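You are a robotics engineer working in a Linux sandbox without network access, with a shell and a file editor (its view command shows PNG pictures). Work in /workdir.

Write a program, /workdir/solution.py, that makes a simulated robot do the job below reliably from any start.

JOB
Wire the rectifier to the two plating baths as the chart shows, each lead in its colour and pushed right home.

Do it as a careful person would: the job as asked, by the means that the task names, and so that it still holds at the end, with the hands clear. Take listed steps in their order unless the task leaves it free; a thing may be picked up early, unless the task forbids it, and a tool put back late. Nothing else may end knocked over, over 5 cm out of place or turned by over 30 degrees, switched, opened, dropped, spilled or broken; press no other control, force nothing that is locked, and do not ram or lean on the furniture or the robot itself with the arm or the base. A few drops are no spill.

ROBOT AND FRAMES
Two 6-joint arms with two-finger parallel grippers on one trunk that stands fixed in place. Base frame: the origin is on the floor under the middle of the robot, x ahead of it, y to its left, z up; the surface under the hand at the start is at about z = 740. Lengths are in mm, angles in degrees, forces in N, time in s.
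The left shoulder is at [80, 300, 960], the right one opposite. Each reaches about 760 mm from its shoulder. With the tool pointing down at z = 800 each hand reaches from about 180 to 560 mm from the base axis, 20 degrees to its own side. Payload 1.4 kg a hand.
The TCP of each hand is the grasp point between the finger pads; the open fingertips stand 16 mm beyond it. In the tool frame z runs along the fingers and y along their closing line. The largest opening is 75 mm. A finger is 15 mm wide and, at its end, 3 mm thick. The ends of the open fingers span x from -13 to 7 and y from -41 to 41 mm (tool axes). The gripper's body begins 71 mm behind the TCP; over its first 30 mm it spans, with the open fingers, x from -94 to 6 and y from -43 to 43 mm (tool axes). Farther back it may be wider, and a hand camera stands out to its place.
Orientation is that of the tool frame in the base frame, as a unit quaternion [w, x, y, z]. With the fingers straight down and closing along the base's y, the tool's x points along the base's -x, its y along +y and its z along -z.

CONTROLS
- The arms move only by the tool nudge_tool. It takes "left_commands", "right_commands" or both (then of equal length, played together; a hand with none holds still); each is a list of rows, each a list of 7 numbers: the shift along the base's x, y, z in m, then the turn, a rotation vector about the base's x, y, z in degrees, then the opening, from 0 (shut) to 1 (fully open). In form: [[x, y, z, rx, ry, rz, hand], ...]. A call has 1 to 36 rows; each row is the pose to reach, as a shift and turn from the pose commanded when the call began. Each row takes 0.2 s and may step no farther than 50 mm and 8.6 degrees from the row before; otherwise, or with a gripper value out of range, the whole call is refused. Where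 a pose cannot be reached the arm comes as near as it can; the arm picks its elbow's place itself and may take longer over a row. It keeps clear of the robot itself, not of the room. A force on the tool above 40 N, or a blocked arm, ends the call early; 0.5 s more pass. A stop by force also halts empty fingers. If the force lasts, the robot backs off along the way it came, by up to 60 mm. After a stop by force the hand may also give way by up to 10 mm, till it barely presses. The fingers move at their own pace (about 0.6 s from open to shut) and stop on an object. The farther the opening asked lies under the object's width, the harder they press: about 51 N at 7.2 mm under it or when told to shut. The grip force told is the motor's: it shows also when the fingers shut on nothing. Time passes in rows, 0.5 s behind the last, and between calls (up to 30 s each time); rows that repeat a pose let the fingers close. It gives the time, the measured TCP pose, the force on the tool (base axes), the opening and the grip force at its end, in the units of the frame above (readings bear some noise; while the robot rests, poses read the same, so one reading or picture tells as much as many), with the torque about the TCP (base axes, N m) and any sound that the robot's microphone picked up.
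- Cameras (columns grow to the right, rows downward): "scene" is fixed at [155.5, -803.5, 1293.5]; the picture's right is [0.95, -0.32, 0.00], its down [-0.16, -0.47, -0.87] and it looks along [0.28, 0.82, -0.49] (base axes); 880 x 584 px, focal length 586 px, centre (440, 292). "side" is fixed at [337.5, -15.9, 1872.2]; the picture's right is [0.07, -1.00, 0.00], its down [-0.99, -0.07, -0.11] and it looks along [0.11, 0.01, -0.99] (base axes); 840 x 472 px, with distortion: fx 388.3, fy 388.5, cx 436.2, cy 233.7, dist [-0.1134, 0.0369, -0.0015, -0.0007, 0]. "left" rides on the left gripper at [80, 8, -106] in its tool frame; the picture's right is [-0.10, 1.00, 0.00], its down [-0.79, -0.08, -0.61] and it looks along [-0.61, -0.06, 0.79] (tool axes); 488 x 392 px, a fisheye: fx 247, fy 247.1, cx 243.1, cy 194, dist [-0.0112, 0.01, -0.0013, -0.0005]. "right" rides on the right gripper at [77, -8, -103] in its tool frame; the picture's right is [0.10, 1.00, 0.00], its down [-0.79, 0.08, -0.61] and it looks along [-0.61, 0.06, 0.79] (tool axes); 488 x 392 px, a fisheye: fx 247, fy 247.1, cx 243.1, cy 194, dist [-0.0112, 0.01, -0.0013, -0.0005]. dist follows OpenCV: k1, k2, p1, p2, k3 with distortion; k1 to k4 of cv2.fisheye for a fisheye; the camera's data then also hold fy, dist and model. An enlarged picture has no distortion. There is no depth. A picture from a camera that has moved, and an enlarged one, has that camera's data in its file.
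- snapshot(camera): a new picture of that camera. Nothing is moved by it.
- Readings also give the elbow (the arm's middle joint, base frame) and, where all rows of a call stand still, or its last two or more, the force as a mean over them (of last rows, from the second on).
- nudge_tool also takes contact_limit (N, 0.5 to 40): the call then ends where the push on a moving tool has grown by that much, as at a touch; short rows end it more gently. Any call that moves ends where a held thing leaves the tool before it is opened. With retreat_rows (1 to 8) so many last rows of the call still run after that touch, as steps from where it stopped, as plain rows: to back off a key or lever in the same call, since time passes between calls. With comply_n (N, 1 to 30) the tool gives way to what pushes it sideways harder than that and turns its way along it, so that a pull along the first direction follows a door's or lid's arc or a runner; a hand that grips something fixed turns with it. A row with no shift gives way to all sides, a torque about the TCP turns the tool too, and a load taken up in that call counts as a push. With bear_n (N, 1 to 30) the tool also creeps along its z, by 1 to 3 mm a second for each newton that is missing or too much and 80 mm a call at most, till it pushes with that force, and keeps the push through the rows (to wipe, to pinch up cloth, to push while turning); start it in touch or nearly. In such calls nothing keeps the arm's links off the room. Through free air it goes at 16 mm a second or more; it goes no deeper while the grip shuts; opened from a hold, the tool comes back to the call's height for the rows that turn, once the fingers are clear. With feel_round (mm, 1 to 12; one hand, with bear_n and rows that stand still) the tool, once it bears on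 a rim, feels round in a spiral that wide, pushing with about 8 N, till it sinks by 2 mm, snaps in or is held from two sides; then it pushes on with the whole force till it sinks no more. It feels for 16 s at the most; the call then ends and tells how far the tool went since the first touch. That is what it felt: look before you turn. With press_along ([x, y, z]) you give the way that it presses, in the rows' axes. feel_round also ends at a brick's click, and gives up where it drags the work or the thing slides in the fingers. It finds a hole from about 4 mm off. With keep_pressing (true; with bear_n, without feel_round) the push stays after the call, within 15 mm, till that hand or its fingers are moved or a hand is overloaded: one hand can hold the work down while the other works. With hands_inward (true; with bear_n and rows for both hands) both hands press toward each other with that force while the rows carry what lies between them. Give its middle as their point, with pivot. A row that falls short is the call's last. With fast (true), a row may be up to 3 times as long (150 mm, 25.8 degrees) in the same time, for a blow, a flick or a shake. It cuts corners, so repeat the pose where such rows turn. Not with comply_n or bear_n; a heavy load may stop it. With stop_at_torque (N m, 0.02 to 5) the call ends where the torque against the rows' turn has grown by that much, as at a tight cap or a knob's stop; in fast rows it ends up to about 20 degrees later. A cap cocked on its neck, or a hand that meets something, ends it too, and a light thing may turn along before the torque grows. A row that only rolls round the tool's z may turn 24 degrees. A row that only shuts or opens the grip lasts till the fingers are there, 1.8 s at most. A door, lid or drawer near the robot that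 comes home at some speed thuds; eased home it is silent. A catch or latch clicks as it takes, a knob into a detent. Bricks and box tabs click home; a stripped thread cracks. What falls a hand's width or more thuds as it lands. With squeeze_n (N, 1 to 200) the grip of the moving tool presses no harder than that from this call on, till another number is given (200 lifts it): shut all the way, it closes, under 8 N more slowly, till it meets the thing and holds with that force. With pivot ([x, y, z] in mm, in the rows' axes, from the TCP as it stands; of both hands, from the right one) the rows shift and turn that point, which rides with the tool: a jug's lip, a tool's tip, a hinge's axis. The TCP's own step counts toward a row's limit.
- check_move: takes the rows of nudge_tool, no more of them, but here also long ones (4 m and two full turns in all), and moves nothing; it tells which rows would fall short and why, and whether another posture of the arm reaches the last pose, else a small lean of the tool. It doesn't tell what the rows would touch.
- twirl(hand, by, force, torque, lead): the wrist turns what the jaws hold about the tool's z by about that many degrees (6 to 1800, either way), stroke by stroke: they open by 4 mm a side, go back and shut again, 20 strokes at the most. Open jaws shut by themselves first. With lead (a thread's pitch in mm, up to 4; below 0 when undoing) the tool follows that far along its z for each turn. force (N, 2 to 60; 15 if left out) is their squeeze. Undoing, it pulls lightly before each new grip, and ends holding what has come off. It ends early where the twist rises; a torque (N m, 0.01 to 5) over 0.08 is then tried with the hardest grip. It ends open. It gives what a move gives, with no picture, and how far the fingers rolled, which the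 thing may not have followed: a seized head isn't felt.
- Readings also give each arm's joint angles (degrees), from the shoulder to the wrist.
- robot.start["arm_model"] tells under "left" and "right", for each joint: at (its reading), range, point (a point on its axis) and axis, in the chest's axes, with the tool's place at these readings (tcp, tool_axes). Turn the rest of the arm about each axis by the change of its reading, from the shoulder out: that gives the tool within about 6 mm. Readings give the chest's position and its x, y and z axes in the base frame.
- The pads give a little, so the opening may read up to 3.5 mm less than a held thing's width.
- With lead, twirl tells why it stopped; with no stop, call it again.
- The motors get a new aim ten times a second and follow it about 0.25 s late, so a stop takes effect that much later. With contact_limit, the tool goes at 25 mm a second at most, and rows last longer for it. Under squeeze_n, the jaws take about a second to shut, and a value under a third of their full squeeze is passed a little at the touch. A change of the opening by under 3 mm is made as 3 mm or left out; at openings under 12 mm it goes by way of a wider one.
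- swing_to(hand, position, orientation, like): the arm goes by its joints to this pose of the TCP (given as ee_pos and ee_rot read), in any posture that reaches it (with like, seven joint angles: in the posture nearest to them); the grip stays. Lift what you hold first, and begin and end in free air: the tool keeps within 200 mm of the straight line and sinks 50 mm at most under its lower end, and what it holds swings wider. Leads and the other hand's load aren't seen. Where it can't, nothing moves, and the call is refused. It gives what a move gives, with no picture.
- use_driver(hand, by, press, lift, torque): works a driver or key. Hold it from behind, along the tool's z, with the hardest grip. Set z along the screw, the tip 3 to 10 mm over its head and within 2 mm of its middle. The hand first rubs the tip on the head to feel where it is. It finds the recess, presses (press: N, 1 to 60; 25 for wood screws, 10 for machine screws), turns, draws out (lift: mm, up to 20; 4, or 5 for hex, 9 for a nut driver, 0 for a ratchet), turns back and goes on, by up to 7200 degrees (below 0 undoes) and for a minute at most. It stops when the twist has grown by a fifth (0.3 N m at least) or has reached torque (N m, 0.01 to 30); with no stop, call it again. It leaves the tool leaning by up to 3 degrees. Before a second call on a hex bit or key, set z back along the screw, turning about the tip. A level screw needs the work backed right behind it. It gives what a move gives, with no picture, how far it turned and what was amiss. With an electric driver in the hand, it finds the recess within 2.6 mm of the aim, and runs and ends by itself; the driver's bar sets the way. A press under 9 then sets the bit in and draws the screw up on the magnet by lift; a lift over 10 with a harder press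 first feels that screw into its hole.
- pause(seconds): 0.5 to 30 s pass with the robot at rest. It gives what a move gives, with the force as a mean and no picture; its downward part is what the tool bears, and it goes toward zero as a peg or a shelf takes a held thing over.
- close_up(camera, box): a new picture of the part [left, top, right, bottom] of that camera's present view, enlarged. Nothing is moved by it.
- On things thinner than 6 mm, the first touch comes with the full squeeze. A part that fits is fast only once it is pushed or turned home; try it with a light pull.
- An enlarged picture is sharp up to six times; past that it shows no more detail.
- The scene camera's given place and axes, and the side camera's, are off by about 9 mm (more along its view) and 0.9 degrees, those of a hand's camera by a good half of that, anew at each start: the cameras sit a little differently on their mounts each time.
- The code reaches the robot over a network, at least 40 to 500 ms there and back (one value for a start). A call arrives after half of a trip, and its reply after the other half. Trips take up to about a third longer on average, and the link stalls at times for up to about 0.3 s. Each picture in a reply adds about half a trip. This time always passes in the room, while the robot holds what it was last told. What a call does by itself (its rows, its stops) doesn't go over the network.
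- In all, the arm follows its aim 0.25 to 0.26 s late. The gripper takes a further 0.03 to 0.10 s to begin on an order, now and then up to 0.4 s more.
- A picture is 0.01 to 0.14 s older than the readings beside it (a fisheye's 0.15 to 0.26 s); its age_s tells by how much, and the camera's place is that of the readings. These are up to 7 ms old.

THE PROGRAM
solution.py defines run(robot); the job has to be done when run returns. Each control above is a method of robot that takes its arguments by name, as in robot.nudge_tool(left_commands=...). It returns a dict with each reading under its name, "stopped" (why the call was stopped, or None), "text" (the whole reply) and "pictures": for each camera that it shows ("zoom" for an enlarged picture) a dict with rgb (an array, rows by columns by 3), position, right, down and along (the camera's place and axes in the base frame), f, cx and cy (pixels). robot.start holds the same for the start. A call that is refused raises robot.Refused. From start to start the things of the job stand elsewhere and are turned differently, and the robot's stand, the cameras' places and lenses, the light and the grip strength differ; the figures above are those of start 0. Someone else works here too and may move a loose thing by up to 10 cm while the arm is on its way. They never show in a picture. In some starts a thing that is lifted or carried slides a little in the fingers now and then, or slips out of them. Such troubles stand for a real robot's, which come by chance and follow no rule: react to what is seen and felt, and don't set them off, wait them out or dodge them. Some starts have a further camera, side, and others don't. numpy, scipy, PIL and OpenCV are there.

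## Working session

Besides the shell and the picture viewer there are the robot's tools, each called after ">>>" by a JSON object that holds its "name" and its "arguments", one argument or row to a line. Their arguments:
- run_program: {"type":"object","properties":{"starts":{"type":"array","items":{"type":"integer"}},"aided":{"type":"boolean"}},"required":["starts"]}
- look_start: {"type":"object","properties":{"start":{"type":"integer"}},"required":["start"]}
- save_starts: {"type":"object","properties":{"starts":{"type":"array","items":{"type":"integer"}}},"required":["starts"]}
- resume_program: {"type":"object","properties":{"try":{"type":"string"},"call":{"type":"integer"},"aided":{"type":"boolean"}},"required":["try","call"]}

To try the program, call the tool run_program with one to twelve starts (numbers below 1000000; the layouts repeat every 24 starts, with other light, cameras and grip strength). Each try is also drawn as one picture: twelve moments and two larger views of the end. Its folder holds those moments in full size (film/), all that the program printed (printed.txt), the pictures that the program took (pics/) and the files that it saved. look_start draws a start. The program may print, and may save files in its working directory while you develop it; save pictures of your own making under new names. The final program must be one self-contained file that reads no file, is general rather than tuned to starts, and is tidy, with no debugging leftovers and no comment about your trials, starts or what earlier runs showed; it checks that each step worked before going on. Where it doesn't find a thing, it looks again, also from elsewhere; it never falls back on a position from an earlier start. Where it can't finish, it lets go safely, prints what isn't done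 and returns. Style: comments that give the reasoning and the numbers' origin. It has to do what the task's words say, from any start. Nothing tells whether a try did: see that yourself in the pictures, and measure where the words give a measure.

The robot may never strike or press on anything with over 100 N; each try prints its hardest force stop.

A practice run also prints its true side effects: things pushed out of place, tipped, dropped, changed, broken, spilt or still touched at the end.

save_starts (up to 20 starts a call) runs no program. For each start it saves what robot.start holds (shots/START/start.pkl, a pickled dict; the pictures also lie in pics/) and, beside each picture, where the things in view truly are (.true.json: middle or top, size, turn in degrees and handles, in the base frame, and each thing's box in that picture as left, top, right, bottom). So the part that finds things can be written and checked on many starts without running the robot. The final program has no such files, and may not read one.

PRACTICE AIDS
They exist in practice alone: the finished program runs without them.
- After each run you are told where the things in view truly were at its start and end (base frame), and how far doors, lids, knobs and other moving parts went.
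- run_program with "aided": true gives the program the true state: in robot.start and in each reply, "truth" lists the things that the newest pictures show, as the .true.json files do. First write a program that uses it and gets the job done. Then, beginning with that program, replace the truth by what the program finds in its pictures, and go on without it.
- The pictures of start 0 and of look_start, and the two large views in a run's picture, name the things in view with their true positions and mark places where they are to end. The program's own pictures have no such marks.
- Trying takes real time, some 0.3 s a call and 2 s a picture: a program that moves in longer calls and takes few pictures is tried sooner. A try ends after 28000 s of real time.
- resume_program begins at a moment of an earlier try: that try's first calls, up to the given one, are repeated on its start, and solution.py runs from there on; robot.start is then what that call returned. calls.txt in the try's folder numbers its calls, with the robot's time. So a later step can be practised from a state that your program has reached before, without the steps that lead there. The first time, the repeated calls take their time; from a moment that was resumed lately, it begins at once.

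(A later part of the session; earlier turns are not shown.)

>>> {"name": "run_program", "arguments": {
  "starts": [252,253,254,255,256,257,258,259,260,261,262,263]
}}

```text
start 252: the program ran to its end; ended at 1071 s after 638 calls; force stops 0; side effects: none; picture: runs/042_start252/film.png
truly, at the start (base frame, mm): red lead middle [501.0, 179.0, 742.0]; red plug middle [547.0, 425.0, 746.0], turned 4.0 degrees; red plug middle [453.0, -67.0, 746.0], turned 11.0 degrees; black lead middle [348.0, 92.0, 743.0]; black plug middle [354.0, 344.0, 746.0], turned -61.0 degrees; black plug middle [331.0, -160.0, 746.0], turned -99.0 degrees; yellow lead middle [481.0, -103.0, 742.0]; yellow plug middle [518.0, 144.0, 746.0], turned -19.0 degrees; yellow plug middle [442.0, -349.0, 746.0], turned -9.0 degrees; black lead middle [352.0, -183.0, 742.0]; black plug middle [287.0, 61.0, 746.0], turned 168.0 degrees; black plug middle [416.0, -427.0, 746.0], turned 91.0 degrees; red lead middle [489.0, 12.0, 744.0]; red plug middle [484.0, 264.0, 746.0], turned -39.0 degrees; red plug middle [503.0, -239.0, 746.0], turned 28.0 degrees
truly, at the end (base frame, mm): red lead middle [403.0, 207.0, 760.0]; red plug middle [529.0, 320.0, 785.0], turned 164.0 degrees; red plug middle [529.0, 112.0, 785.0], turned -115.0 degrees; black lead middle [402.0, 144.0, 761.0]; black plug middle [529.0, 250.0, 785.0], turned 71.0 degrees; black plug middle [529.0, 56.0, 785.0], turned -161.0 degrees; yellow lead middle [417.0, -221.0, 760.0]; yellow plug middle [529.0, -112.0, 785.0], turned 0.0 degrees; yellow plug middle [529.0, -237.0, 785.0], turned 142.0 degrees; black lead middle [407.0, -183.0, 761.0]; black plug middle [529.0, -56.0, 785.0], turned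 45.0 degrees; black plug middle [529.0, -295.0, 785.0], turned 74.0 degrees; red lead middle [434.0, -179.0, 764.0]; red plug middle [529.0, 0.0, 785.0], turned -13.0 degrees; red plug middle [529.0, -353.0, 785.0], turned -113.0 degrees
The yellow plug is home in temp.
The red plug is home in A+.
The black plug is home in A-.
The black plug is home in B-.
The red plug is home in B+.
The yellow plug is home in gold probe.
The black plug is home in degreasing work.
The black plug is home in gold work.
The red plug is home in degreasing anode.
The red plug is home in gold anode.
The red plug is home in degreasing anode.
The black plug is home in degreasing work.
The red plug is home in A+.
The black plug is home in A-.
The red plug is home in B+.
The black plug is home in B-.
The yellow plug is home in temp.
The yellow plug is home in gold probe.
The black plug is home in gold work.
The red plug is home in gold anode.
All five leads are plugged in.

start 253: the program ran to its end; ended at 1335 s after 673 calls; force stops 0; side effects: none; picture: runs/042_start253/film.png
truly, at the start (base frame, mm): red lead middle [397.0, -34.0, 742.0]; red plug middle [405.0, 217.0, 746.0], turned 52.0 degrees; red plug middle [394.0, -284.0, 746.0], turned -63.0 degrees; black lead middle [370.0, 72.0, 743.0]; black plug middle [346.0, 323.0, 746.0], turned 99.0 degrees; black plug middle [398.0, -178.0, 746.0], turned -79.0 degrees; yellow lead middle [333.0, -5.0, 743.0]; yellow plug middle [318.0, 247.0, 746.0], turned 105.0 degrees; yellow plug middle [364.0, -253.0, 746.0], turned -74.0 degrees; black lead middle [235.0, -119.0, 742.0]; black plug middle [244.0, 133.0, 746.0], turned 82.0 degrees; black plug middle [226.0, -371.0, 746.0], turned 70.0 degrees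; red lead middle [351.0, -124.0, 743.0]; red plug middle [341.0, 127.0, 748.0], turned -175.0 degrees; red plug middle [363.0, -375.0, 746.0], turned 18.0 degrees
truly, at the end (base frame, mm): red lead middle [353.0, 210.0, 761.0]; red plug middle [479.0, 320.0, 785.0], turned -163.0 degrees; red plug middle [479.0, 112.0, 785.0], turned -119.0 degrees; black lead middle [352.0, 146.0, 760.0]; black plug middle [479.0, 250.0, 785.0], turned -27.0 degrees; black plug middle [479.0, 56.0, 785.0], turned -123.0 degrees; yellow lead middle [356.0, -203.0, 759.0]; yellow plug middle [479.0, -112.0, 785.0], turned 63.0 degrees; yellow plug middle [479.0, -237.0, 785.0], turned -136.0 degrees; black lead middle [365.0, -197.0, 763.0]; black plug middle [479.0, -56.0, 785.0], turned 13.0 degrees; black plug middle [479.0, -295.0, 785.0], turned -127.0 degrees; red lead middle [381.0, -177.0, 766.0]; red plug middle [479.0, 0.0, 785.0], turned 50.0 degrees; red plug middle [479.0, -353.0, 785.0], turned -58.0 degrees
The push at A+ was broken off: the left hand's move ended early (stopped in row 4 (left hand): the held thing left the tool; the commanded pose is now the measured one).
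The red plug is home in A+.
The yellow plug is home in temp.
The black plug is home in A-.
The black plug is home in B-.
The red plug is home in B+.
The yellow plug is home in gold probe.
The black plug is home in degreasing work.
The black plug is home in gold work.
The push at degreasing anode was broken off: the left hand's move ended early (stopped in row 6 (left hand): the arm was blocked; the commanded pose is now the measured one).
The red plug is home in degreasing anode.
The red plug is home in gold anode.
The red plug is home in degreasing anode.
The black plug is home in degreasing work.
The red plug is home in A+.
The black plug is home in A-.
The red plug is home in B+.
The black plug is home in B-.
The yellow plug is home in temp.
The yellow plug is home in gold probe.
The black plug is home in gold work.
The red plug is home in gold anode.
All five leads are plugged in.

start 254: the program ran to its end; ended at 1165 s after 686 calls; force stops 0; side effects: none; picture: runs/042_start254/film.png
truly, at the start (base frame, mm): red lead middle [425.0, 96.0, 742.0]; red plug middle [397.0, 346.0, 746.0], turned 93.0 degrees; red plug middle [468.0, -150.0, 746.0], turned 50.0 degrees; black lead middle [283.0, 44.0, 742.0]; black plug middle [289.0, 295.0, 746.0], turned 93.0 degrees; black plug middle [254.0, -207.0, 746.0], turned 78.0 degrees; yellow lead middle [438.0, -48.0, 743.0]; yellow plug middle [456.0, 194.0, 746.0], turned 125.0 degrees; yellow plug middle [426.0, -287.0, 746.0], turned -179.0 degrees; black lead middle [329.0, -60.0, 743.0]; black plug middle [385.0, 186.0, 746.0], turned 57.0 degrees; black plug middle [233.0, -291.0, 746.0], turned -111.0 degrees; red lead middle [303.0, -151.0, 742.0]; red plug middle [322.0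, 100.0, 746.0], turned 88.0 degrees; red plug middle [285.0, -402.0, 746.0], turned 83.0 degrees
truly, at the end (base frame, mm): red lead middle [353.0, 207.0, 761.0]; red plug middle [479.0, 320.0, 785.0], turned -126.0 degrees; red plug middle [479.0, 112.0, 785.0], turned -156.0 degrees; black lead middle [359.0, -187.0, 759.0]; black plug middle [479.0, -56.0, 785.0], turned -38.0 degrees; black plug middle [479.0, -295.0, 785.0], turned 179.0 degrees; yellow lead middle [349.0, -187.0, 762.0]; yellow plug middle [479.0, -112.0, 785.0], turned 22.0 degrees; yellow plug middle [479.0, -237.0, 785.0], turned 147.0 degrees; black lead middle [352.0, 145.0, 760.0]; black plug middle [479.0, 250.0, 785.0], turned -7.0 degrees; black plug middle [479.0, 56.0, 785.0], turned -138.0 degrees; red lead middle [385.0, -178.0, 761.0]; red plug middle [479.0, 0.0, 785.0], turned -15.0 degrees; red plug middle [479.0, -353.0, 785.0], turned -36.0 degrees
The yellow plug is home in temp.
The red plug is home in A+.
The black plug is home in A-.
The black plug is home in B-.
The red plug is home in B+.
The yellow plug is home in gold probe.
The black plug is home in degreasing work.
The black plug is home in gold work.
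The red plug is home in degreasing anode.
The red plug is home in gold anode.
The red plug is home in degreasing anode.
The black plug is home in degreasing work.
The red plug is home in A+.
The black plug is home in A-.
The red plug is home in B+.
The black plug is home in B-.
The yellow plug is home in temp.
The yellow plug is home in gold probe.
The black plug is home in gold work.
The red plug is home in gold anode.
All five leads are plugged in.

start 255: the program ran to its end; ended at 1140 s after 669 calls; force stops 0; side effects: none; picture: runs/042_start255/film.png
truly, at the start (base frame, mm): red lead middle [452.0, 140.0, 743.0]; red plug middle [443.0, 392.0, 746.0], turned 82.0 degrees; red plug middle [466.0, -111.0, 746.0], turned -57.0 degrees; black lead middle [322.0, 129.0, 743.0]; black plug middle [321.0, 380.0, 746.0], turned 16.0 degrees; black plug middle [326.0, -121.0, 746.0], turned 154.0 degrees; yellow lead middle [434.0, 9.0, 742.0]; yellow plug middle [424.0, 261.0, 746.0], turned 72.0 degrees; yellow plug middle [460.0, -241.0, 746.0], turned 73.0 degrees; black lead middle [300.0, -35.0, 743.0]; black plug middle [312.0, 216.0, 746.0], turned -59.0 degrees; black plug middle [290.0, -286.0, 746.0], turned 7.0 degrees; red lead middle [464.0, 16.0, 743.0]; red plug middle [515.0, 260.0, 746.0], turned 138.0 degrees; red plug middle [423.0, -227.0, 746.0], turned 12.0 degrees
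truly, at the end (base frame, mm): red lead middle [403.0, 306.0, 760.0]; red plug middle [529.0, 420.0, 785.0], turned -130.0 degrees; red plug middle [529.0, 212.0, 785.0], turned 159.0 degrees; black lead middle [402.0, 243.0, 761.0]; black plug middle [529.0, 350.0, 785.0], turned -38.0 degrees; black plug middle [529.0, 156.0, 785.0], turned 131.0 degrees; yellow lead middle [409.0, -106.0, 759.0]; yellow plug middle [529.0, -12.0, 785.0], turned 9.0 degrees; yellow plug middle [529.0, -137.0, 785.0], turned -122.0 degrees; black lead middle [406.0, -82.0, 763.0]; black plug middle [529.0, 44.0, 785.0], turned 58.0 degrees; black plug middle [529.0, -195.0, 785.0], turned -103.0 degrees; red lead middle [436.0, -80.0, 760.0]; red plug middle [529.0, 100.0, 785.0], turned 65.0 degrees; red plug middle [529.0, -253.0, 785.0], turned -61.0 degrees
The red plug is home in A+.
The yellow plug is home in temp.
The black plug is home in A-.
The black plug is home in B-.
The red plug is home in B+.
The yellow plug is home in gold probe.
The black plug is home in degreasing work.
The black plug is home in gold work.
The red plug is home in degreasing anode.
The red plug is home in gold anode.
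The red plug is home in degreasing anode.
The black plug is home in degreasing work.
The red plug is home in A+.
The black plug is home in A-.
The red plug is home in B+.
The black plug is home in B-.
The yellow plug is home in temp.
The yellow plug is home in gold probe.
The black plug is home in gold work.
The red plug is home in gold anode.
All five leads are plugged in.

start 256: the program ran to its end; ended at 1139 s after 683 calls; force stops 0; side effects: none; picture: runs/042_start256/film.png
truly, at the start (base frame, mm): red lead middle [403.0, 27.0, 742.0]; red plug middle [388.0, 279.0, 746.0], turned 101.0 degrees; red plug middle [419.0, -224.0, 746.0], turned 72.0 degrees; black lead middle [307.0, -61.0, 742.0]; black plug middle [329.0, 189.0, 746.0], turned -10.0 degrees; black plug middle [278.0, -311.0, 746.0], turned 46.0 degrees; yellow lead middle [434.0, -214.0, 742.0]; yellow plug middle [452.0, 38.0, 746.0], turned 79.0 degrees; yellow plug middle [416.0, -465.0, 746.0], turned 91.0 degrees; black lead middle [231.0, -59.0, 742.0]; black plug middle [233.0, 193.0, 746.0], turned 83.0 degrees; black plug middle [229.0, -311.0, 746.0], turned 71.0 degrees; red lead middle [315.0, -209.0, 743.0]; red plug middle [313.0, 43.0, 746.0], turned -85.0 degrees; red plug middle [312.0, -461.0, 746.0], turned 78.0 degrees
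truly, at the end (base frame, mm): red lead middle [353.0, 157.0, 760.0]; red plug middle [479.0, 270.0, 785.0], turned -63.0 degrees; red plug middle [479.0, 62.0, 785.0], turned 126.0 degrees; black lead middle [357.0, -231.0, 761.0]; black plug middle [479.0, -106.0, 785.0], turned 21.0 degrees; black plug middle [479.0, -345.0, 785.0], turned 160.0 degrees; yellow lead middle [354.0, -251.0, 760.0]; yellow plug middle [479.0, -162.0, 785.0], turned -1.0 degrees; yellow plug middle [479.0, -287.0, 785.0], turned 134.0 degrees; black lead middle [352.0, 93.0, 761.0]; black plug middle [479.0, 200.0, 785.0], turned -151.0 degrees; black plug middle [479.0, 6.0, 785.0], turned 128.0 degrees; red lead middle [386.0, -228.0, 761.0]; red plug middle [479.0, -50.0, 785.0], turned -63.0 degrees; red plug middle [479.0, -403.0, 785.0], turned -97.0 degrees
The yellow plug is home in temp.
The red plug is home in A+.
The black plug is home in B-.
The black plug is home in A-.
The red plug is home in B+.
The yellow plug is home in gold probe.
The black plug is home in degreasing work.
The black plug is home in gold work.
The red plug is home in degreasing anode.
The red plug is home in gold anode.
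The red plug is home in degreasing anode.
The black plug is home in degreasing work.
The red plug is home in A+.
The black plug is home in A-.
The red plug is home in B+.
The black plug is home in B-.
The yellow plug is home in temp.
The yellow plug is home in gold probe.
The black plug is home in gold work.
The red plug is home in gold anode.
All five leads are plugged in.

start 257: the program ran to its end; ended at 1121 s after 670 calls; force stops 0; side effects: none; picture: runs/042_start257/film.png
truly, at the start (base frame, mm): red lead middle [449.0, 17.0, 742.0]; red plug middle [451.0, 269.0, 746.0], turned 97.0 degrees; red plug middle [447.0, -235.0, 746.0], turned 68.0 degrees; black lead middle [322.0, -73.0, 742.0]; black plug middle [319.0, 179.0, 746.0], turned 84.0 degrees; black plug middle [324.0, -325.0, 746.0], turned 72.0 degrees; yellow lead middle [495.0, -257.0, 742.0]; yellow plug middle [512.0, -6.0, 746.0], turned 79.0 degrees; yellow plug middle [478.0, -509.0, 746.0], turned 91.0 degrees; black lead middle [286.0, -248.0, 742.0]; black plug middle [275.0, 3.0, 746.0], turned 86.0 degrees; black plug middle [297.0, -500.0, 746.0], turned 74.0 degrees; red lead middle [371.0, -202.0, 742.0]; red plug middle [371.0, 50.0, 746.0], turned 98.0 degrees; red plug middle [372.0, -454.0, 746.0], turned 69.0 degrees
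truly, at the end (base frame, mm): red lead middle [403.0, 107.0, 760.0]; red plug middle [529.0, 220.0, 785.0], turned -161.0 degrees; red plug middle [529.0, 12.0, 785.0], turned -136.0 degrees; black lead middle [402.0, 44.0, 761.0]; black plug middle [529.0, 150.0, 785.0], turned 63.0 degrees; black plug middle [529.0, -44.0, 785.0], turned 158.0 degrees; yellow lead middle [431.0, -317.0, 760.0]; yellow plug middle [529.0, -212.0, 785.0], turned 15.0 degrees; yellow plug middle [529.0, -337.0, 785.0], turned 159.0 degrees; black lead middle [408.0, -286.0, 760.0]; black plug middle [529.0, -156.0, 785.0], turned 19.0 degrees; black plug middle [529.0, -395.0, 785.0], turned -95.0 degrees; red lead middle [437.0, -285.0, 760.0]; red plug middle [529.0, -100.0, 785.0], turned -17.0 degrees; red plug middle [529.0, -453.0, 785.0], turned -110.0 degrees
The yellow plug is home in temp.
The red plug is home in A+.
The black plug is home in A-.
The black plug is home in B-.
The red plug is home in B+.
The yellow plug is home in gold probe.
The black plug is home in degreasing work.
The black plug is home in gold work.
The red plug is home in degreasing anode.
The red plug is home in gold anode.
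The red plug is home in degreasing anode.
The black plug is home in degreasing work.
The red plug is home in A+.
The black plug is home in A-.
The red plug is home in B+.
The black plug is home in B-.
The yellow plug is home in temp.
The yellow plug is home in gold probe.
The black plug is home in gold work.
The red plug is home in gold anode.
All five leads are plugged in.

start 258: the program ran to its end; ended at 1206 s after 675 calls; force stops 0; side effects: none; picture: runs/042_start258/film.png
truly, at the start (base frame, mm): red lead middle [424.0, 33.0, 744.0]; red plug middle [451.0, 277.0, 746.0], turned 57.0 degrees; red plug middle [407.0, -206.0, 750.0], turned 169.0 degrees; black lead middle [369.0, 46.0, 742.0]; black plug middle [352.0, 297.0, 746.0], turned 85.0 degrees; black plug middle [386.0, -206.0, 746.0], turned 78.0 degrees; yellow lead middle [431.0, -196.0, 742.0]; yellow plug middle [432.0, 56.0, 746.0], turned 53.0 degrees; yellow plug middle [448.0, -447.0, 746.0], turned 96.0 degrees; black lead middle [307.0, -184.0, 742.0]; black plug middle [323.0, 67.0, 746.0], turned 80.0 degrees; black plug middle [291.0, -435.0, 746.0], turned 68.0 degrees; red lead middle [434.0, -152.0, 743.0]; red plug middle [486.0, 91.0, 746.0], turned 164.0 degrees; red plug middle [387.0, -394.0, 746.0], turned 74.0 degrees
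truly, at the end (base frame, mm): red lead middle [403.0, 157.0, 760.0]; red plug middle [529.0, 270.0, 785.0], turned -143.0 degrees; red plug middle [529.0, 62.0, 785.0], turned -142.0 degrees; black lead middle [402.0, 94.0, 761.0]; black plug middle [529.0, 200.0, 785.0], turned 103.0 degrees; black plug middle [529.0, 6.0, 785.0], turned -138.0 degrees; yellow lead middle [408.0, -255.0, 759.0]; yellow plug middle [529.0, -162.0, 785.0], turned 49.0 degrees; yellow plug middle [529.0, -287.0, 785.0], turned 174.0 degrees; black lead middle [407.0, -233.0, 762.0]; black plug middle [529.0, -106.0, 785.0], turned 19.0 degrees; black plug middle [529.0, -345.0, 785.0], turned 177.0 degrees; red lead middle [436.0, -231.0, 760.0]; red plug middle [529.0, -50.0, 785.0], turned 44.0 degrees; red plug middle [529.0, -403.0, 785.0], turned -164.0 degrees
The yellow plug is home in temp.
The red plug is home in A+.
The black plug is home in A-.
The black plug is home in B-.
The red plug is home in B+.
The yellow plug is home in gold probe.
The push at degreasing work was broken off: the left hand's move ended early (stopped in row 6 (left hand): the arm was blocked; the commanded pose is now the measured one).
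The black plug is home in degreasing work.
The black plug is home in gold work.
The red plug is home in degreasing anode.
The red plug is home in gold anode.
The red plug is home in degreasing anode.
The black plug is home in degreasing work.
The red plug is home in A+.
The black plug is home in A-.
The red plug is home in B+.
The black plug is home in B-.
The yellow plug is home in temp.
The yellow plug is home in gold probe.
The black plug is home in gold work.
The red plug is home in gold anode.
All five leads are plugged in.

start 259: the program ran to its end; ended at 1193 s after 665 calls; force stops 0; side effects: none; picture: runs/042_start259/film.png
truly, at the start (base frame, mm): red lead middle [428.0, 61.0, 742.0]; red plug middle [423.0, 313.0, 746.0], turned 90.0 degrees; red plug middle [404.0, -189.0, 746.0], turned 60.0 degrees; black lead middle [280.0, 42.0, 742.0]; black plug middle [276.0, 293.0, 746.0], turned 85.0 degrees; black plug middle [284.0, -210.0, 746.0], turned 73.0 degrees; yellow lead middle [444.0, -46.0, 742.0]; yellow plug middle [472.0, 205.0, 746.0], turned 65.0 degrees; yellow plug middle [444.0, -297.0, 746.0], turned 98.0 degrees; black lead middle [254.0, -51.0, 742.0]; black plug middle [243.0, 201.0, 746.0], turned 86.0 degrees; black plug middle [264.0, -302.0, 746.0], turned 74.0 degrees; red lead middle [398.0, -128.0, 742.0]; red plug middle [423.0, 123.0, 746.0], turned 79.0 degrees; red plug middle [375.0, -379.0, 746.0], turned 85.0 degrees
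truly, at the end (base frame, mm): red lead middle [353.0, 257.0, 761.0]; red plug middle [479.0, 370.0, 785.0], turned -156.0 degrees; red plug middle [479.0, 162.0, 785.0], turned 128.0 degrees; black lead middle [352.0, 194.0, 761.0]; black plug middle [479.0, 300.0, 785.0], turned -65.0 degrees; black plug middle [479.0, 106.0, 785.0], turned 157.0 degrees; yellow lead middle [355.0, -151.0, 760.0]; yellow plug middle [479.0, -62.0, 785.0], turned 21.0 degrees; yellow plug middle [479.0, -187.0, 785.0], turned 109.0 degrees; black lead middle [356.0, -132.0, 765.0]; black plug middle [479.0, -6.0, 785.0], turned -29.0 degrees; black plug middle [479.0, -245.0, 785.0], turned 68.0 degrees; red lead middle [386.0, -129.0, 759.0]; red plug middle [479.0, 50.0, 785.0], turned -62.0 degrees; red plug middle [479.0, -303.0, 785.0], turned 167.0 degrees
The yellow plug is home in temp.
The red plug is home in A+.
The black plug is home in A-.
The black plug is home in B-.
The red plug is home in B+.
The yellow plug is home in gold probe.
The black plug is home in degreasing work.
The black plug is home in gold work.
The red plug is home in degreasing anode.
The red plug is home in gold anode.
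The red plug is home in degreasing anode.
The black plug is home in degreasing work.
The red plug is home in A+.
The black plug is home in A-.
The red plug is home in B+.
The black plug is home in B-.
The yellow plug is home in temp.
The yellow plug is home in gold probe.
The black plug is home in gold work.
The red plug is home in gold anode.
All five leads are plugged in.

start 260: the program ran to its end; ended at 1179 s after 655 calls; force stops 0; side effects: none; picture: runs/042_start260/film.png
truly, at the start (base frame, mm): red lead middle [411.0, 117.0, 743.0]; red plug middle [405.0, 368.0, 746.0], turned 62.0 degrees; red plug middle [420.0, -135.0, 746.0], turned -88.0 degrees; black lead middle [253.0, -21.0, 742.0]; black plug middle [239.0, 229.0, 746.0], turned 58.0 degrees; black plug middle [298.0, -267.0, 746.0], turned 56.0 degrees; yellow lead middle [356.0, 8.0, 742.0]; yellow plug middle [365.0, 260.0, 746.0], turned 91.0 degrees; yellow plug middle [321.0, -242.0, 746.0], turned 76.0 degrees; black lead middle [257.0, -119.0, 743.0]; black plug middle [268.0, 132.0, 746.0], turned 42.0 degrees; black plug middle [246.0, -369.0, 746.0], turned -159.0 degrees; red lead middle [389.0, -131.0, 742.0]; red plug middle [445.0, 114.0, 746.0], turned -108.0 degrees; red plug middle [332.0, -376.0, 746.0], turned 14.0 degrees
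truly, at the end (base frame, mm): red lead middle [353.0, 207.0, 760.0]; red plug middle [479.0, 320.0, 785.0], turned -77.0 degrees; red plug middle [479.0, 112.0, 785.0], turned -177.0 degrees; black lead middle [352.0, 143.0, 761.0]; black plug middle [479.0, 250.0, 785.0], turned -55.0 degrees; black plug middle [479.0, 56.0, 785.0], turned 133.0 degrees; yellow lead middle [382.0, -220.0, 761.0]; yellow plug middle [479.0, -112.0, 785.0], turned 4.0 degrees; yellow plug middle [479.0, -237.0, 785.0], turned -133.0 degrees; black lead middle [357.0, -184.0, 760.0]; black plug middle [479.0, -56.0, 785.0], turned -51.0 degrees; black plug middle [479.0, -295.0, 785.0], turned 109.0 degrees; red lead middle [386.0, -185.0, 760.0]; red plug middle [479.0, 0.0, 785.0], turned -26.0 degrees; red plug middle [479.0, -353.0, 785.0], turned -43.0 degrees
The red plug is home in A+.
The yellow plug is home in temp.
The black plug is home in B-.
The black plug is home in A-.
The red plug is home in B+.
The push at gold probe was broken off: the right hand's move ended early (stopped in row 6 (right hand): the arm was blocked; the commanded pose is now the measured one).
The yellow plug is home in gold probe.
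The black plug is home in degreasing work.
The push at gold work was broken off: the right hand's move ended early (stopped in row 6 (right hand): the arm was blocked; the commanded pose is now the measured one).
The black plug is home in gold work.
The red plug is home in degreasing anode.
The push at gold anode was broken off: the right hand's move ended early (stopped in row 6 (right hand): the arm was blocked; the commanded pose is now the measured one).
The red plug is home in gold anode.
The red plug is home in degreasing anode.
The black plug is home in degreasing work.
The red plug is home in A+.
The black plug is home in A-.
The red plug is home in B+.
The black plug is home in B-.
The yellow plug is home in temp.
The yellow plug is home in gold probe.
The black plug is home in gold work.
The red plug is home in gold anode.
All five leads are plugged in.

start 261: the program ran to its end; ended at 1160 s after 664 calls; force stops 0; side effects: none; picture: runs/042_start261/film.png
truly, at the start (base frame, mm): red lead middle [400.0, 64.0, 742.0]; red plug middle [349.0, 310.0, 746.0], turned 110.0 degrees; red plug middle [450.0, -183.0, 746.0], turned 80.0 degrees; black lead middle [277.0, -30.0, 742.0]; black plug middle [294.0, 221.0, 746.0], turned 53.0 degrees; black plug middle [260.0, -282.0, 746.0], turned 65.0 degrees; yellow lead middle [401.0, -172.0, 742.0]; yellow plug middle [383.0, 79.0, 746.0], turned 87.0 degrees; yellow plug middle [420.0, -424.0, 746.0], turned 99.0 degrees; black lead middle [321.0, -30.0, 742.0]; black plug middle [335.0, 214.0, 746.0], turned 141.0 degrees; black plug middle [293.0, -277.0, 746.0], turned 33.0 degrees; red lead middle [343.0, -135.0, 743.0]; red plug middle [300.0, 110.0, 746.0], turned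 -41.0 degrees; red plug middle [359.0, -385.0, 746.0], turned 60.0 degrees
truly, at the end (base frame, mm): red lead middle [353.0, 157.0, 760.0]; red plug middle [479.0, 270.0, 785.0], turned -124.0 degrees; red plug middle [479.0, 62.0, 785.0], turned 134.0 degrees; black lead middle [352.0, 94.0, 761.0]; black plug middle [479.0, 200.0, 785.0], turned -112.0 degrees; black plug middle [479.0, 6.0, 785.0], turned 126.0 degrees; yellow lead middle [349.0, -236.0, 763.0]; yellow plug middle [479.0, -162.0, 785.0], turned -66.0 degrees; yellow plug middle [479.0, -287.0, 785.0], turned 179.0 degrees; black lead middle [359.0, -240.0, 759.0]; black plug middle [479.0, -106.0, 785.0], turned 38.0 degrees; black plug middle [479.0, -345.0, 785.0], turned -149.0 degrees; red lead middle [385.0, -228.0, 761.0]; red plug middle [479.0, -50.0, 785.0], turned 3.0 degrees; red plug middle [479.0, -403.0, 785.0], turned -76.0 degrees
The red plug is home in A+.
The yellow plug is home in temp.
The black plug is home in B-.
The black plug is home in A-.
The red plug is home in B+.
The yellow plug is home in gold probe.
The black plug is home in degreasing work.
The black plug is home in gold work.
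The red plug is home in degreasing anode.
The red plug is home in gold anode.
The red plug is home in degreasing anode.
The black plug is home in degreasing work.
The red plug is home in A+.
The black plug is home in A-.
The red plug is home in B+.
The black plug is home in B-.
The yellow plug is home in temp.
The yellow plug is home in gold probe.
The black plug is home in gold work.
The red plug is home in gold anode.
All five leads are plugged in.

start 262: the program ran to its end; ended at 1315 s after 733 calls; force stops 0; side effects: none; picture: runs/042_start262/film.png
truly, at the start (base frame, mm): red lead middle [440.0, 135.0, 742.0]; red plug middle [481.0, 384.0, 746.0], turned 68.0 degrees; red plug middle [389.0, -112.0, 746.0], turned 69.0 degrees; black lead middle [262.0, 76.0, 742.0]; black plug middle [233.0, 327.0, 746.0], turned 90.0 degrees; black plug middle [291.0, -174.0, 746.0], turned 79.0 degrees; yellow lead middle [419.0, -75.0, 742.0]; yellow plug middle [467.0, 172.0, 746.0], turned 21.0 degrees; yellow plug middle [368.0, -321.0, 746.0], turned 103.0 degrees; black lead middle [241.0, -59.0, 742.0]; black plug middle [236.0, 193.0, 746.0], turned 85.0 degrees; black plug middle [246.0, -311.0, 746.0], turned 73.0 degrees; red lead middle [362.0, 3.0, 743.0]; red plug middle [311.0, 249.0, 746.0], turned 66.0 degrees; red plug middle [409.0, -245.0, 746.0], turned -79.0 degrees
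truly, at the end (base frame, mm): red lead middle [353.0, 258.0, 760.0]; red plug middle [479.0, 370.0, 785.0], turned 122.0 degrees; red plug middle [479.0, 162.0, 785.0], turned -106.0 degrees; black lead middle [352.0, 194.0, 761.0]; black plug middle [479.0, 300.0, 785.0], turned 138.0 degrees; black plug middle [479.0, 106.0, 785.0], turned -111.0 degrees; yellow lead middle [363.0, -165.0, 760.0]; yellow plug middle [479.0, -62.0, 785.0], turned -149.0 degrees; yellow plug middle [479.0, -187.0, 785.0], turned 134.0 degrees; black lead middle [357.0, -132.0, 761.0]; black plug middle [479.0, -6.0, 785.0], turned -28.0 degrees; black plug middle [479.0, -245.0, 785.0], turned 158.0 degrees; red lead middle [384.0, -128.0, 764.0]; red plug middle [479.0, 50.0, 785.0], turned -12.0 degrees; red plug middle [479.0, -303.0, 785.0], turned -159.0 degrees
Starting this step over: the left hand has no proper hold (opening 0.0 mm).
Starting this step over: the right hand has no proper hold (opening 0.0 mm).
The yellow plug is home in temp.
The red plug is home in A+.
The black plug is home in A-.
The black plug is home in B-.
The red plug is home in B+.
The yellow plug is home in gold probe.
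The black plug is home in degreasing work.
The black plug is home in gold work.
The red plug is home in degreasing anode.
The red plug is home in gold anode.
The red plug is home in degreasing anode.
The black plug is home in degreasing work.
The red plug is home in A+.
The black plug is home in A-.
The red plug is home in B+.
The black plug is home in B-.
The yellow plug is home in temp.
The yellow plug is home in gold probe.
The black plug is home in gold work.
The red plug is home in gold anode.
All five leads are plugged in.

start 263: the program ran to its end; ended at 1114 s after 675 calls; force stops 0; side effects: none; picture: runs/042_start263/film.png
truly, at the start (base frame, mm): red lead middle [419.0, 48.0, 742.0]; red plug middle [386.0, 296.0, 746.0], turned -63.0 degrees; red plug middle [457.0, -199.0, 746.0], turned -4.0 degrees; black lead middle [252.0, -27.0, 742.0]; black plug middle [229.0, 224.0, 746.0], turned 5.0 degrees; black plug middle [273.0, -278.0, 746.0], turned 161.0 degrees; yellow lead middle [409.0, -159.0, 743.0]; yellow plug middle [446.0, 86.0, 746.0], turned 87.0 degrees; yellow plug middle [379.0, -405.0, 746.0], turned 95.0 degrees; black lead middle [290.0, -230.0, 743.0]; black plug middle [244.0, 18.0, 746.0], turned -79.0 degrees; black plug middle [334.0, -478.0, 746.0], turned 95.0 degrees; red lead middle [325.0, -99.0, 742.0]; red plug middle [326.0, 153.0, 746.0], turned 92.0 degrees; red plug middle [324.0, -351.0, 746.0], turned 67.0 degrees
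truly, at the end (base frame, mm): red lead middle [353.0, 156.0, 760.0]; red plug middle [479.0, 270.0, 785.0], turned -76.0 degrees; red plug middle [479.0, 62.0, 785.0], turned 119.0 degrees; black lead middle [352.0, 93.0, 761.0]; black plug middle [479.0, 200.0, 785.0], turned -70.0 degrees; black plug middle [479.0, 6.0, 785.0], turned 119.0 degrees; yellow lead middle [358.0, -255.0, 759.0]; yellow plug middle [479.0, -162.0, 785.0], turned -41.0 degrees; yellow plug middle [479.0, -287.0, 785.0], turned -170.0 degrees; black lead middle [357.0, -235.0, 762.0]; black plug middle [479.0, -106.0, 785.0], turned -17.0 degrees; black plug middle [479.0, -345.0, 785.0], turned -135.0 degrees; red lead middle [382.0, -229.0, 768.0]; red plug middle [479.0, -50.0, 785.0], turned 17.0 degrees; red plug middle [479.0, -403.0, 785.0], turned -31.0 degrees
The red plug is home in A+.
The yellow plug is home in temp.
The black plug is home in B-.
The black plug is home in A-.
The red plug is home in B+.
The yellow plug is home in gold probe.
The black plug is home in degreasing work.
The black plug is home in gold work.
The red plug is home in degreasing anode.
The red plug is home in gold anode.
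The red plug is home in degreasing anode.
The black plug is home in degreasing work.
The red plug is home in A+.
The black plug is home in A-.
The red plug is home in B+.
The black plug is home in B-.
The yellow plug is home in temp.
The yellow plug is home in gold probe.
The black plug is home in gold work.
The red plug is home in gold anode.
All five leads are plugged in.
```

```bash
cd /workdir && md5sum solution.py && md5sum runs/04[12]_start*/solution.py | cut -c1-32 | sort | uniq -c && grep -v "plug is home in\|All five leads" runs/04[12]_start*/printed.txt | cut -c1-200; echo; grep -l "All five leads are plugged in" runs/04[12]_start*/printed.txt | wc -l; grep -n "open(\|imwrite\|truth\|pickle\|\.save\|dbg" solution.py
```

```text
3dd1d5b88db9c93fd6ae04f095985f11  solution.py
     24 3dd1d5b88db9c93fd6ae04f095985f11
runs/041_start241/printed.txt:Starting this step over: the right hand has no proper hold (opening 0.2 mm).
runs/041_start241/printed.txt:Starting this step over: the right hand has no proper hold (opening 0.7 mm).
runs/041_start241/printed.txt:Starting this step over: the left hand's move ended early (stopped in row 4 (left hand): the force on the tool passed its limit at 40 N (the readings are from after the s
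runs/041_start242/printed.txt:Starting this step over: the right hand has no proper hold (opening 0.0 mm).
runs/041_start242/printed.txt:Starting this step over: the right hand has no proper hold (opening 0.8 mm).
runs/041_start243/printed.txt:Starting this step over: there is no place to lay the plug down.
runs/042_start253/printed.txt:The push at A+ was broken off: the left hand's move ended early (stopped in row 4 (left hand): the held thing left the tool; the commanded pose is now the measured one).
runs/042_start253/printed.txt:The push at degreasing anode was broken off: the left hand's move ended early (stopped in row 6 (left hand): the arm was blocked; the commanded pose is now the measured o
runs/042_start258/printed.txt:The push at degreasing work was broken off: the left hand's move ended early (stopped in row 6 (left hand): the arm was blocked; the commanded pose is now the measured on
runs/042_start260/printed.txt:The push at gold probe was broken off: the right hand's move ended early (stopped in row 6 (right hand): the arm was blocked; the commanded pose is now the measured one).
runs/042_start260/printed.txt:The push at gold work was broken off: the right hand's move ended early (stopped in row 6 (right hand): the arm was blocked; the commanded pose is now the measured one).
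runs/042_start260/printed.txt:The push at gold anode was broken off: the right hand's move ended early (stopped in row 6 (right hand): the arm was blocked; the commanded pose is now the measured one).
runs/042_start262/printed.txt:Starting this step over: the left hand has no proper hold (opening 0.0 mm).
runs/042_start262/printed.txt:Starting this step over: the right hand has no proper hold (opening 0.0 mm).

24
```

View /workdir/runs/042_start260/film.png

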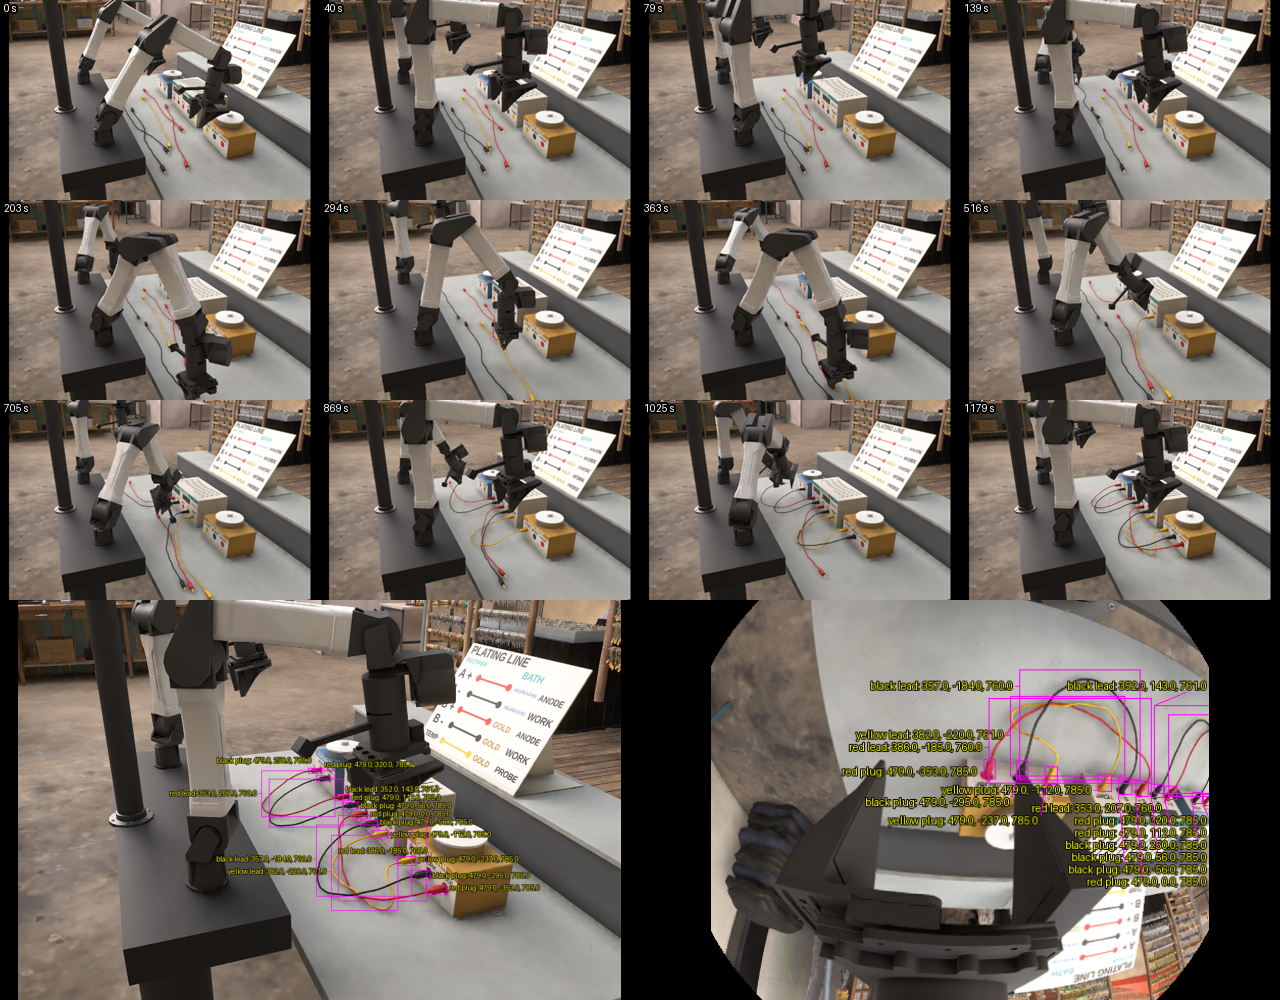

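View /workdir/runs/042_start253/film.png

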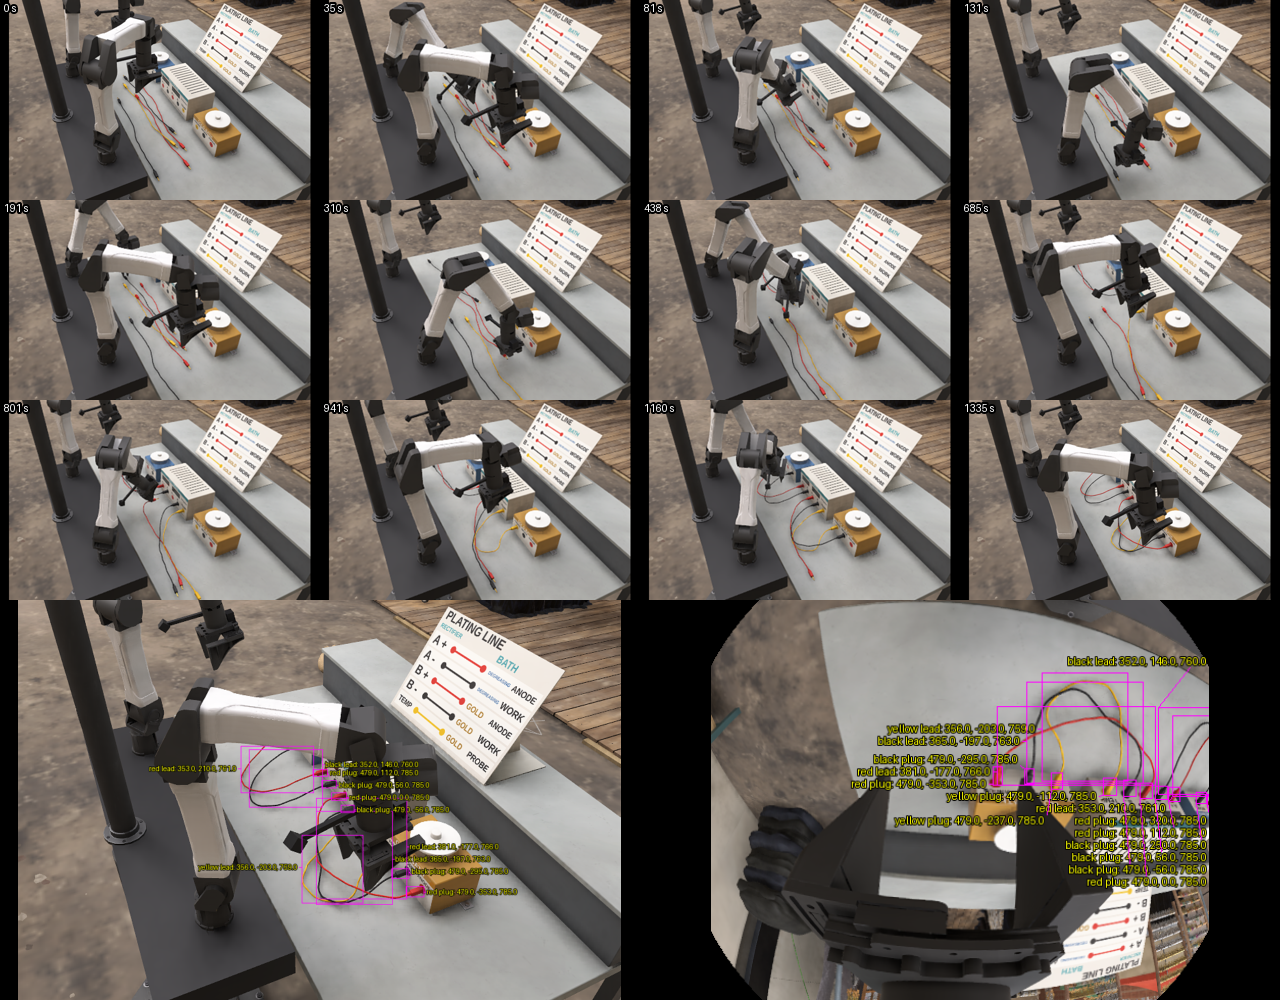

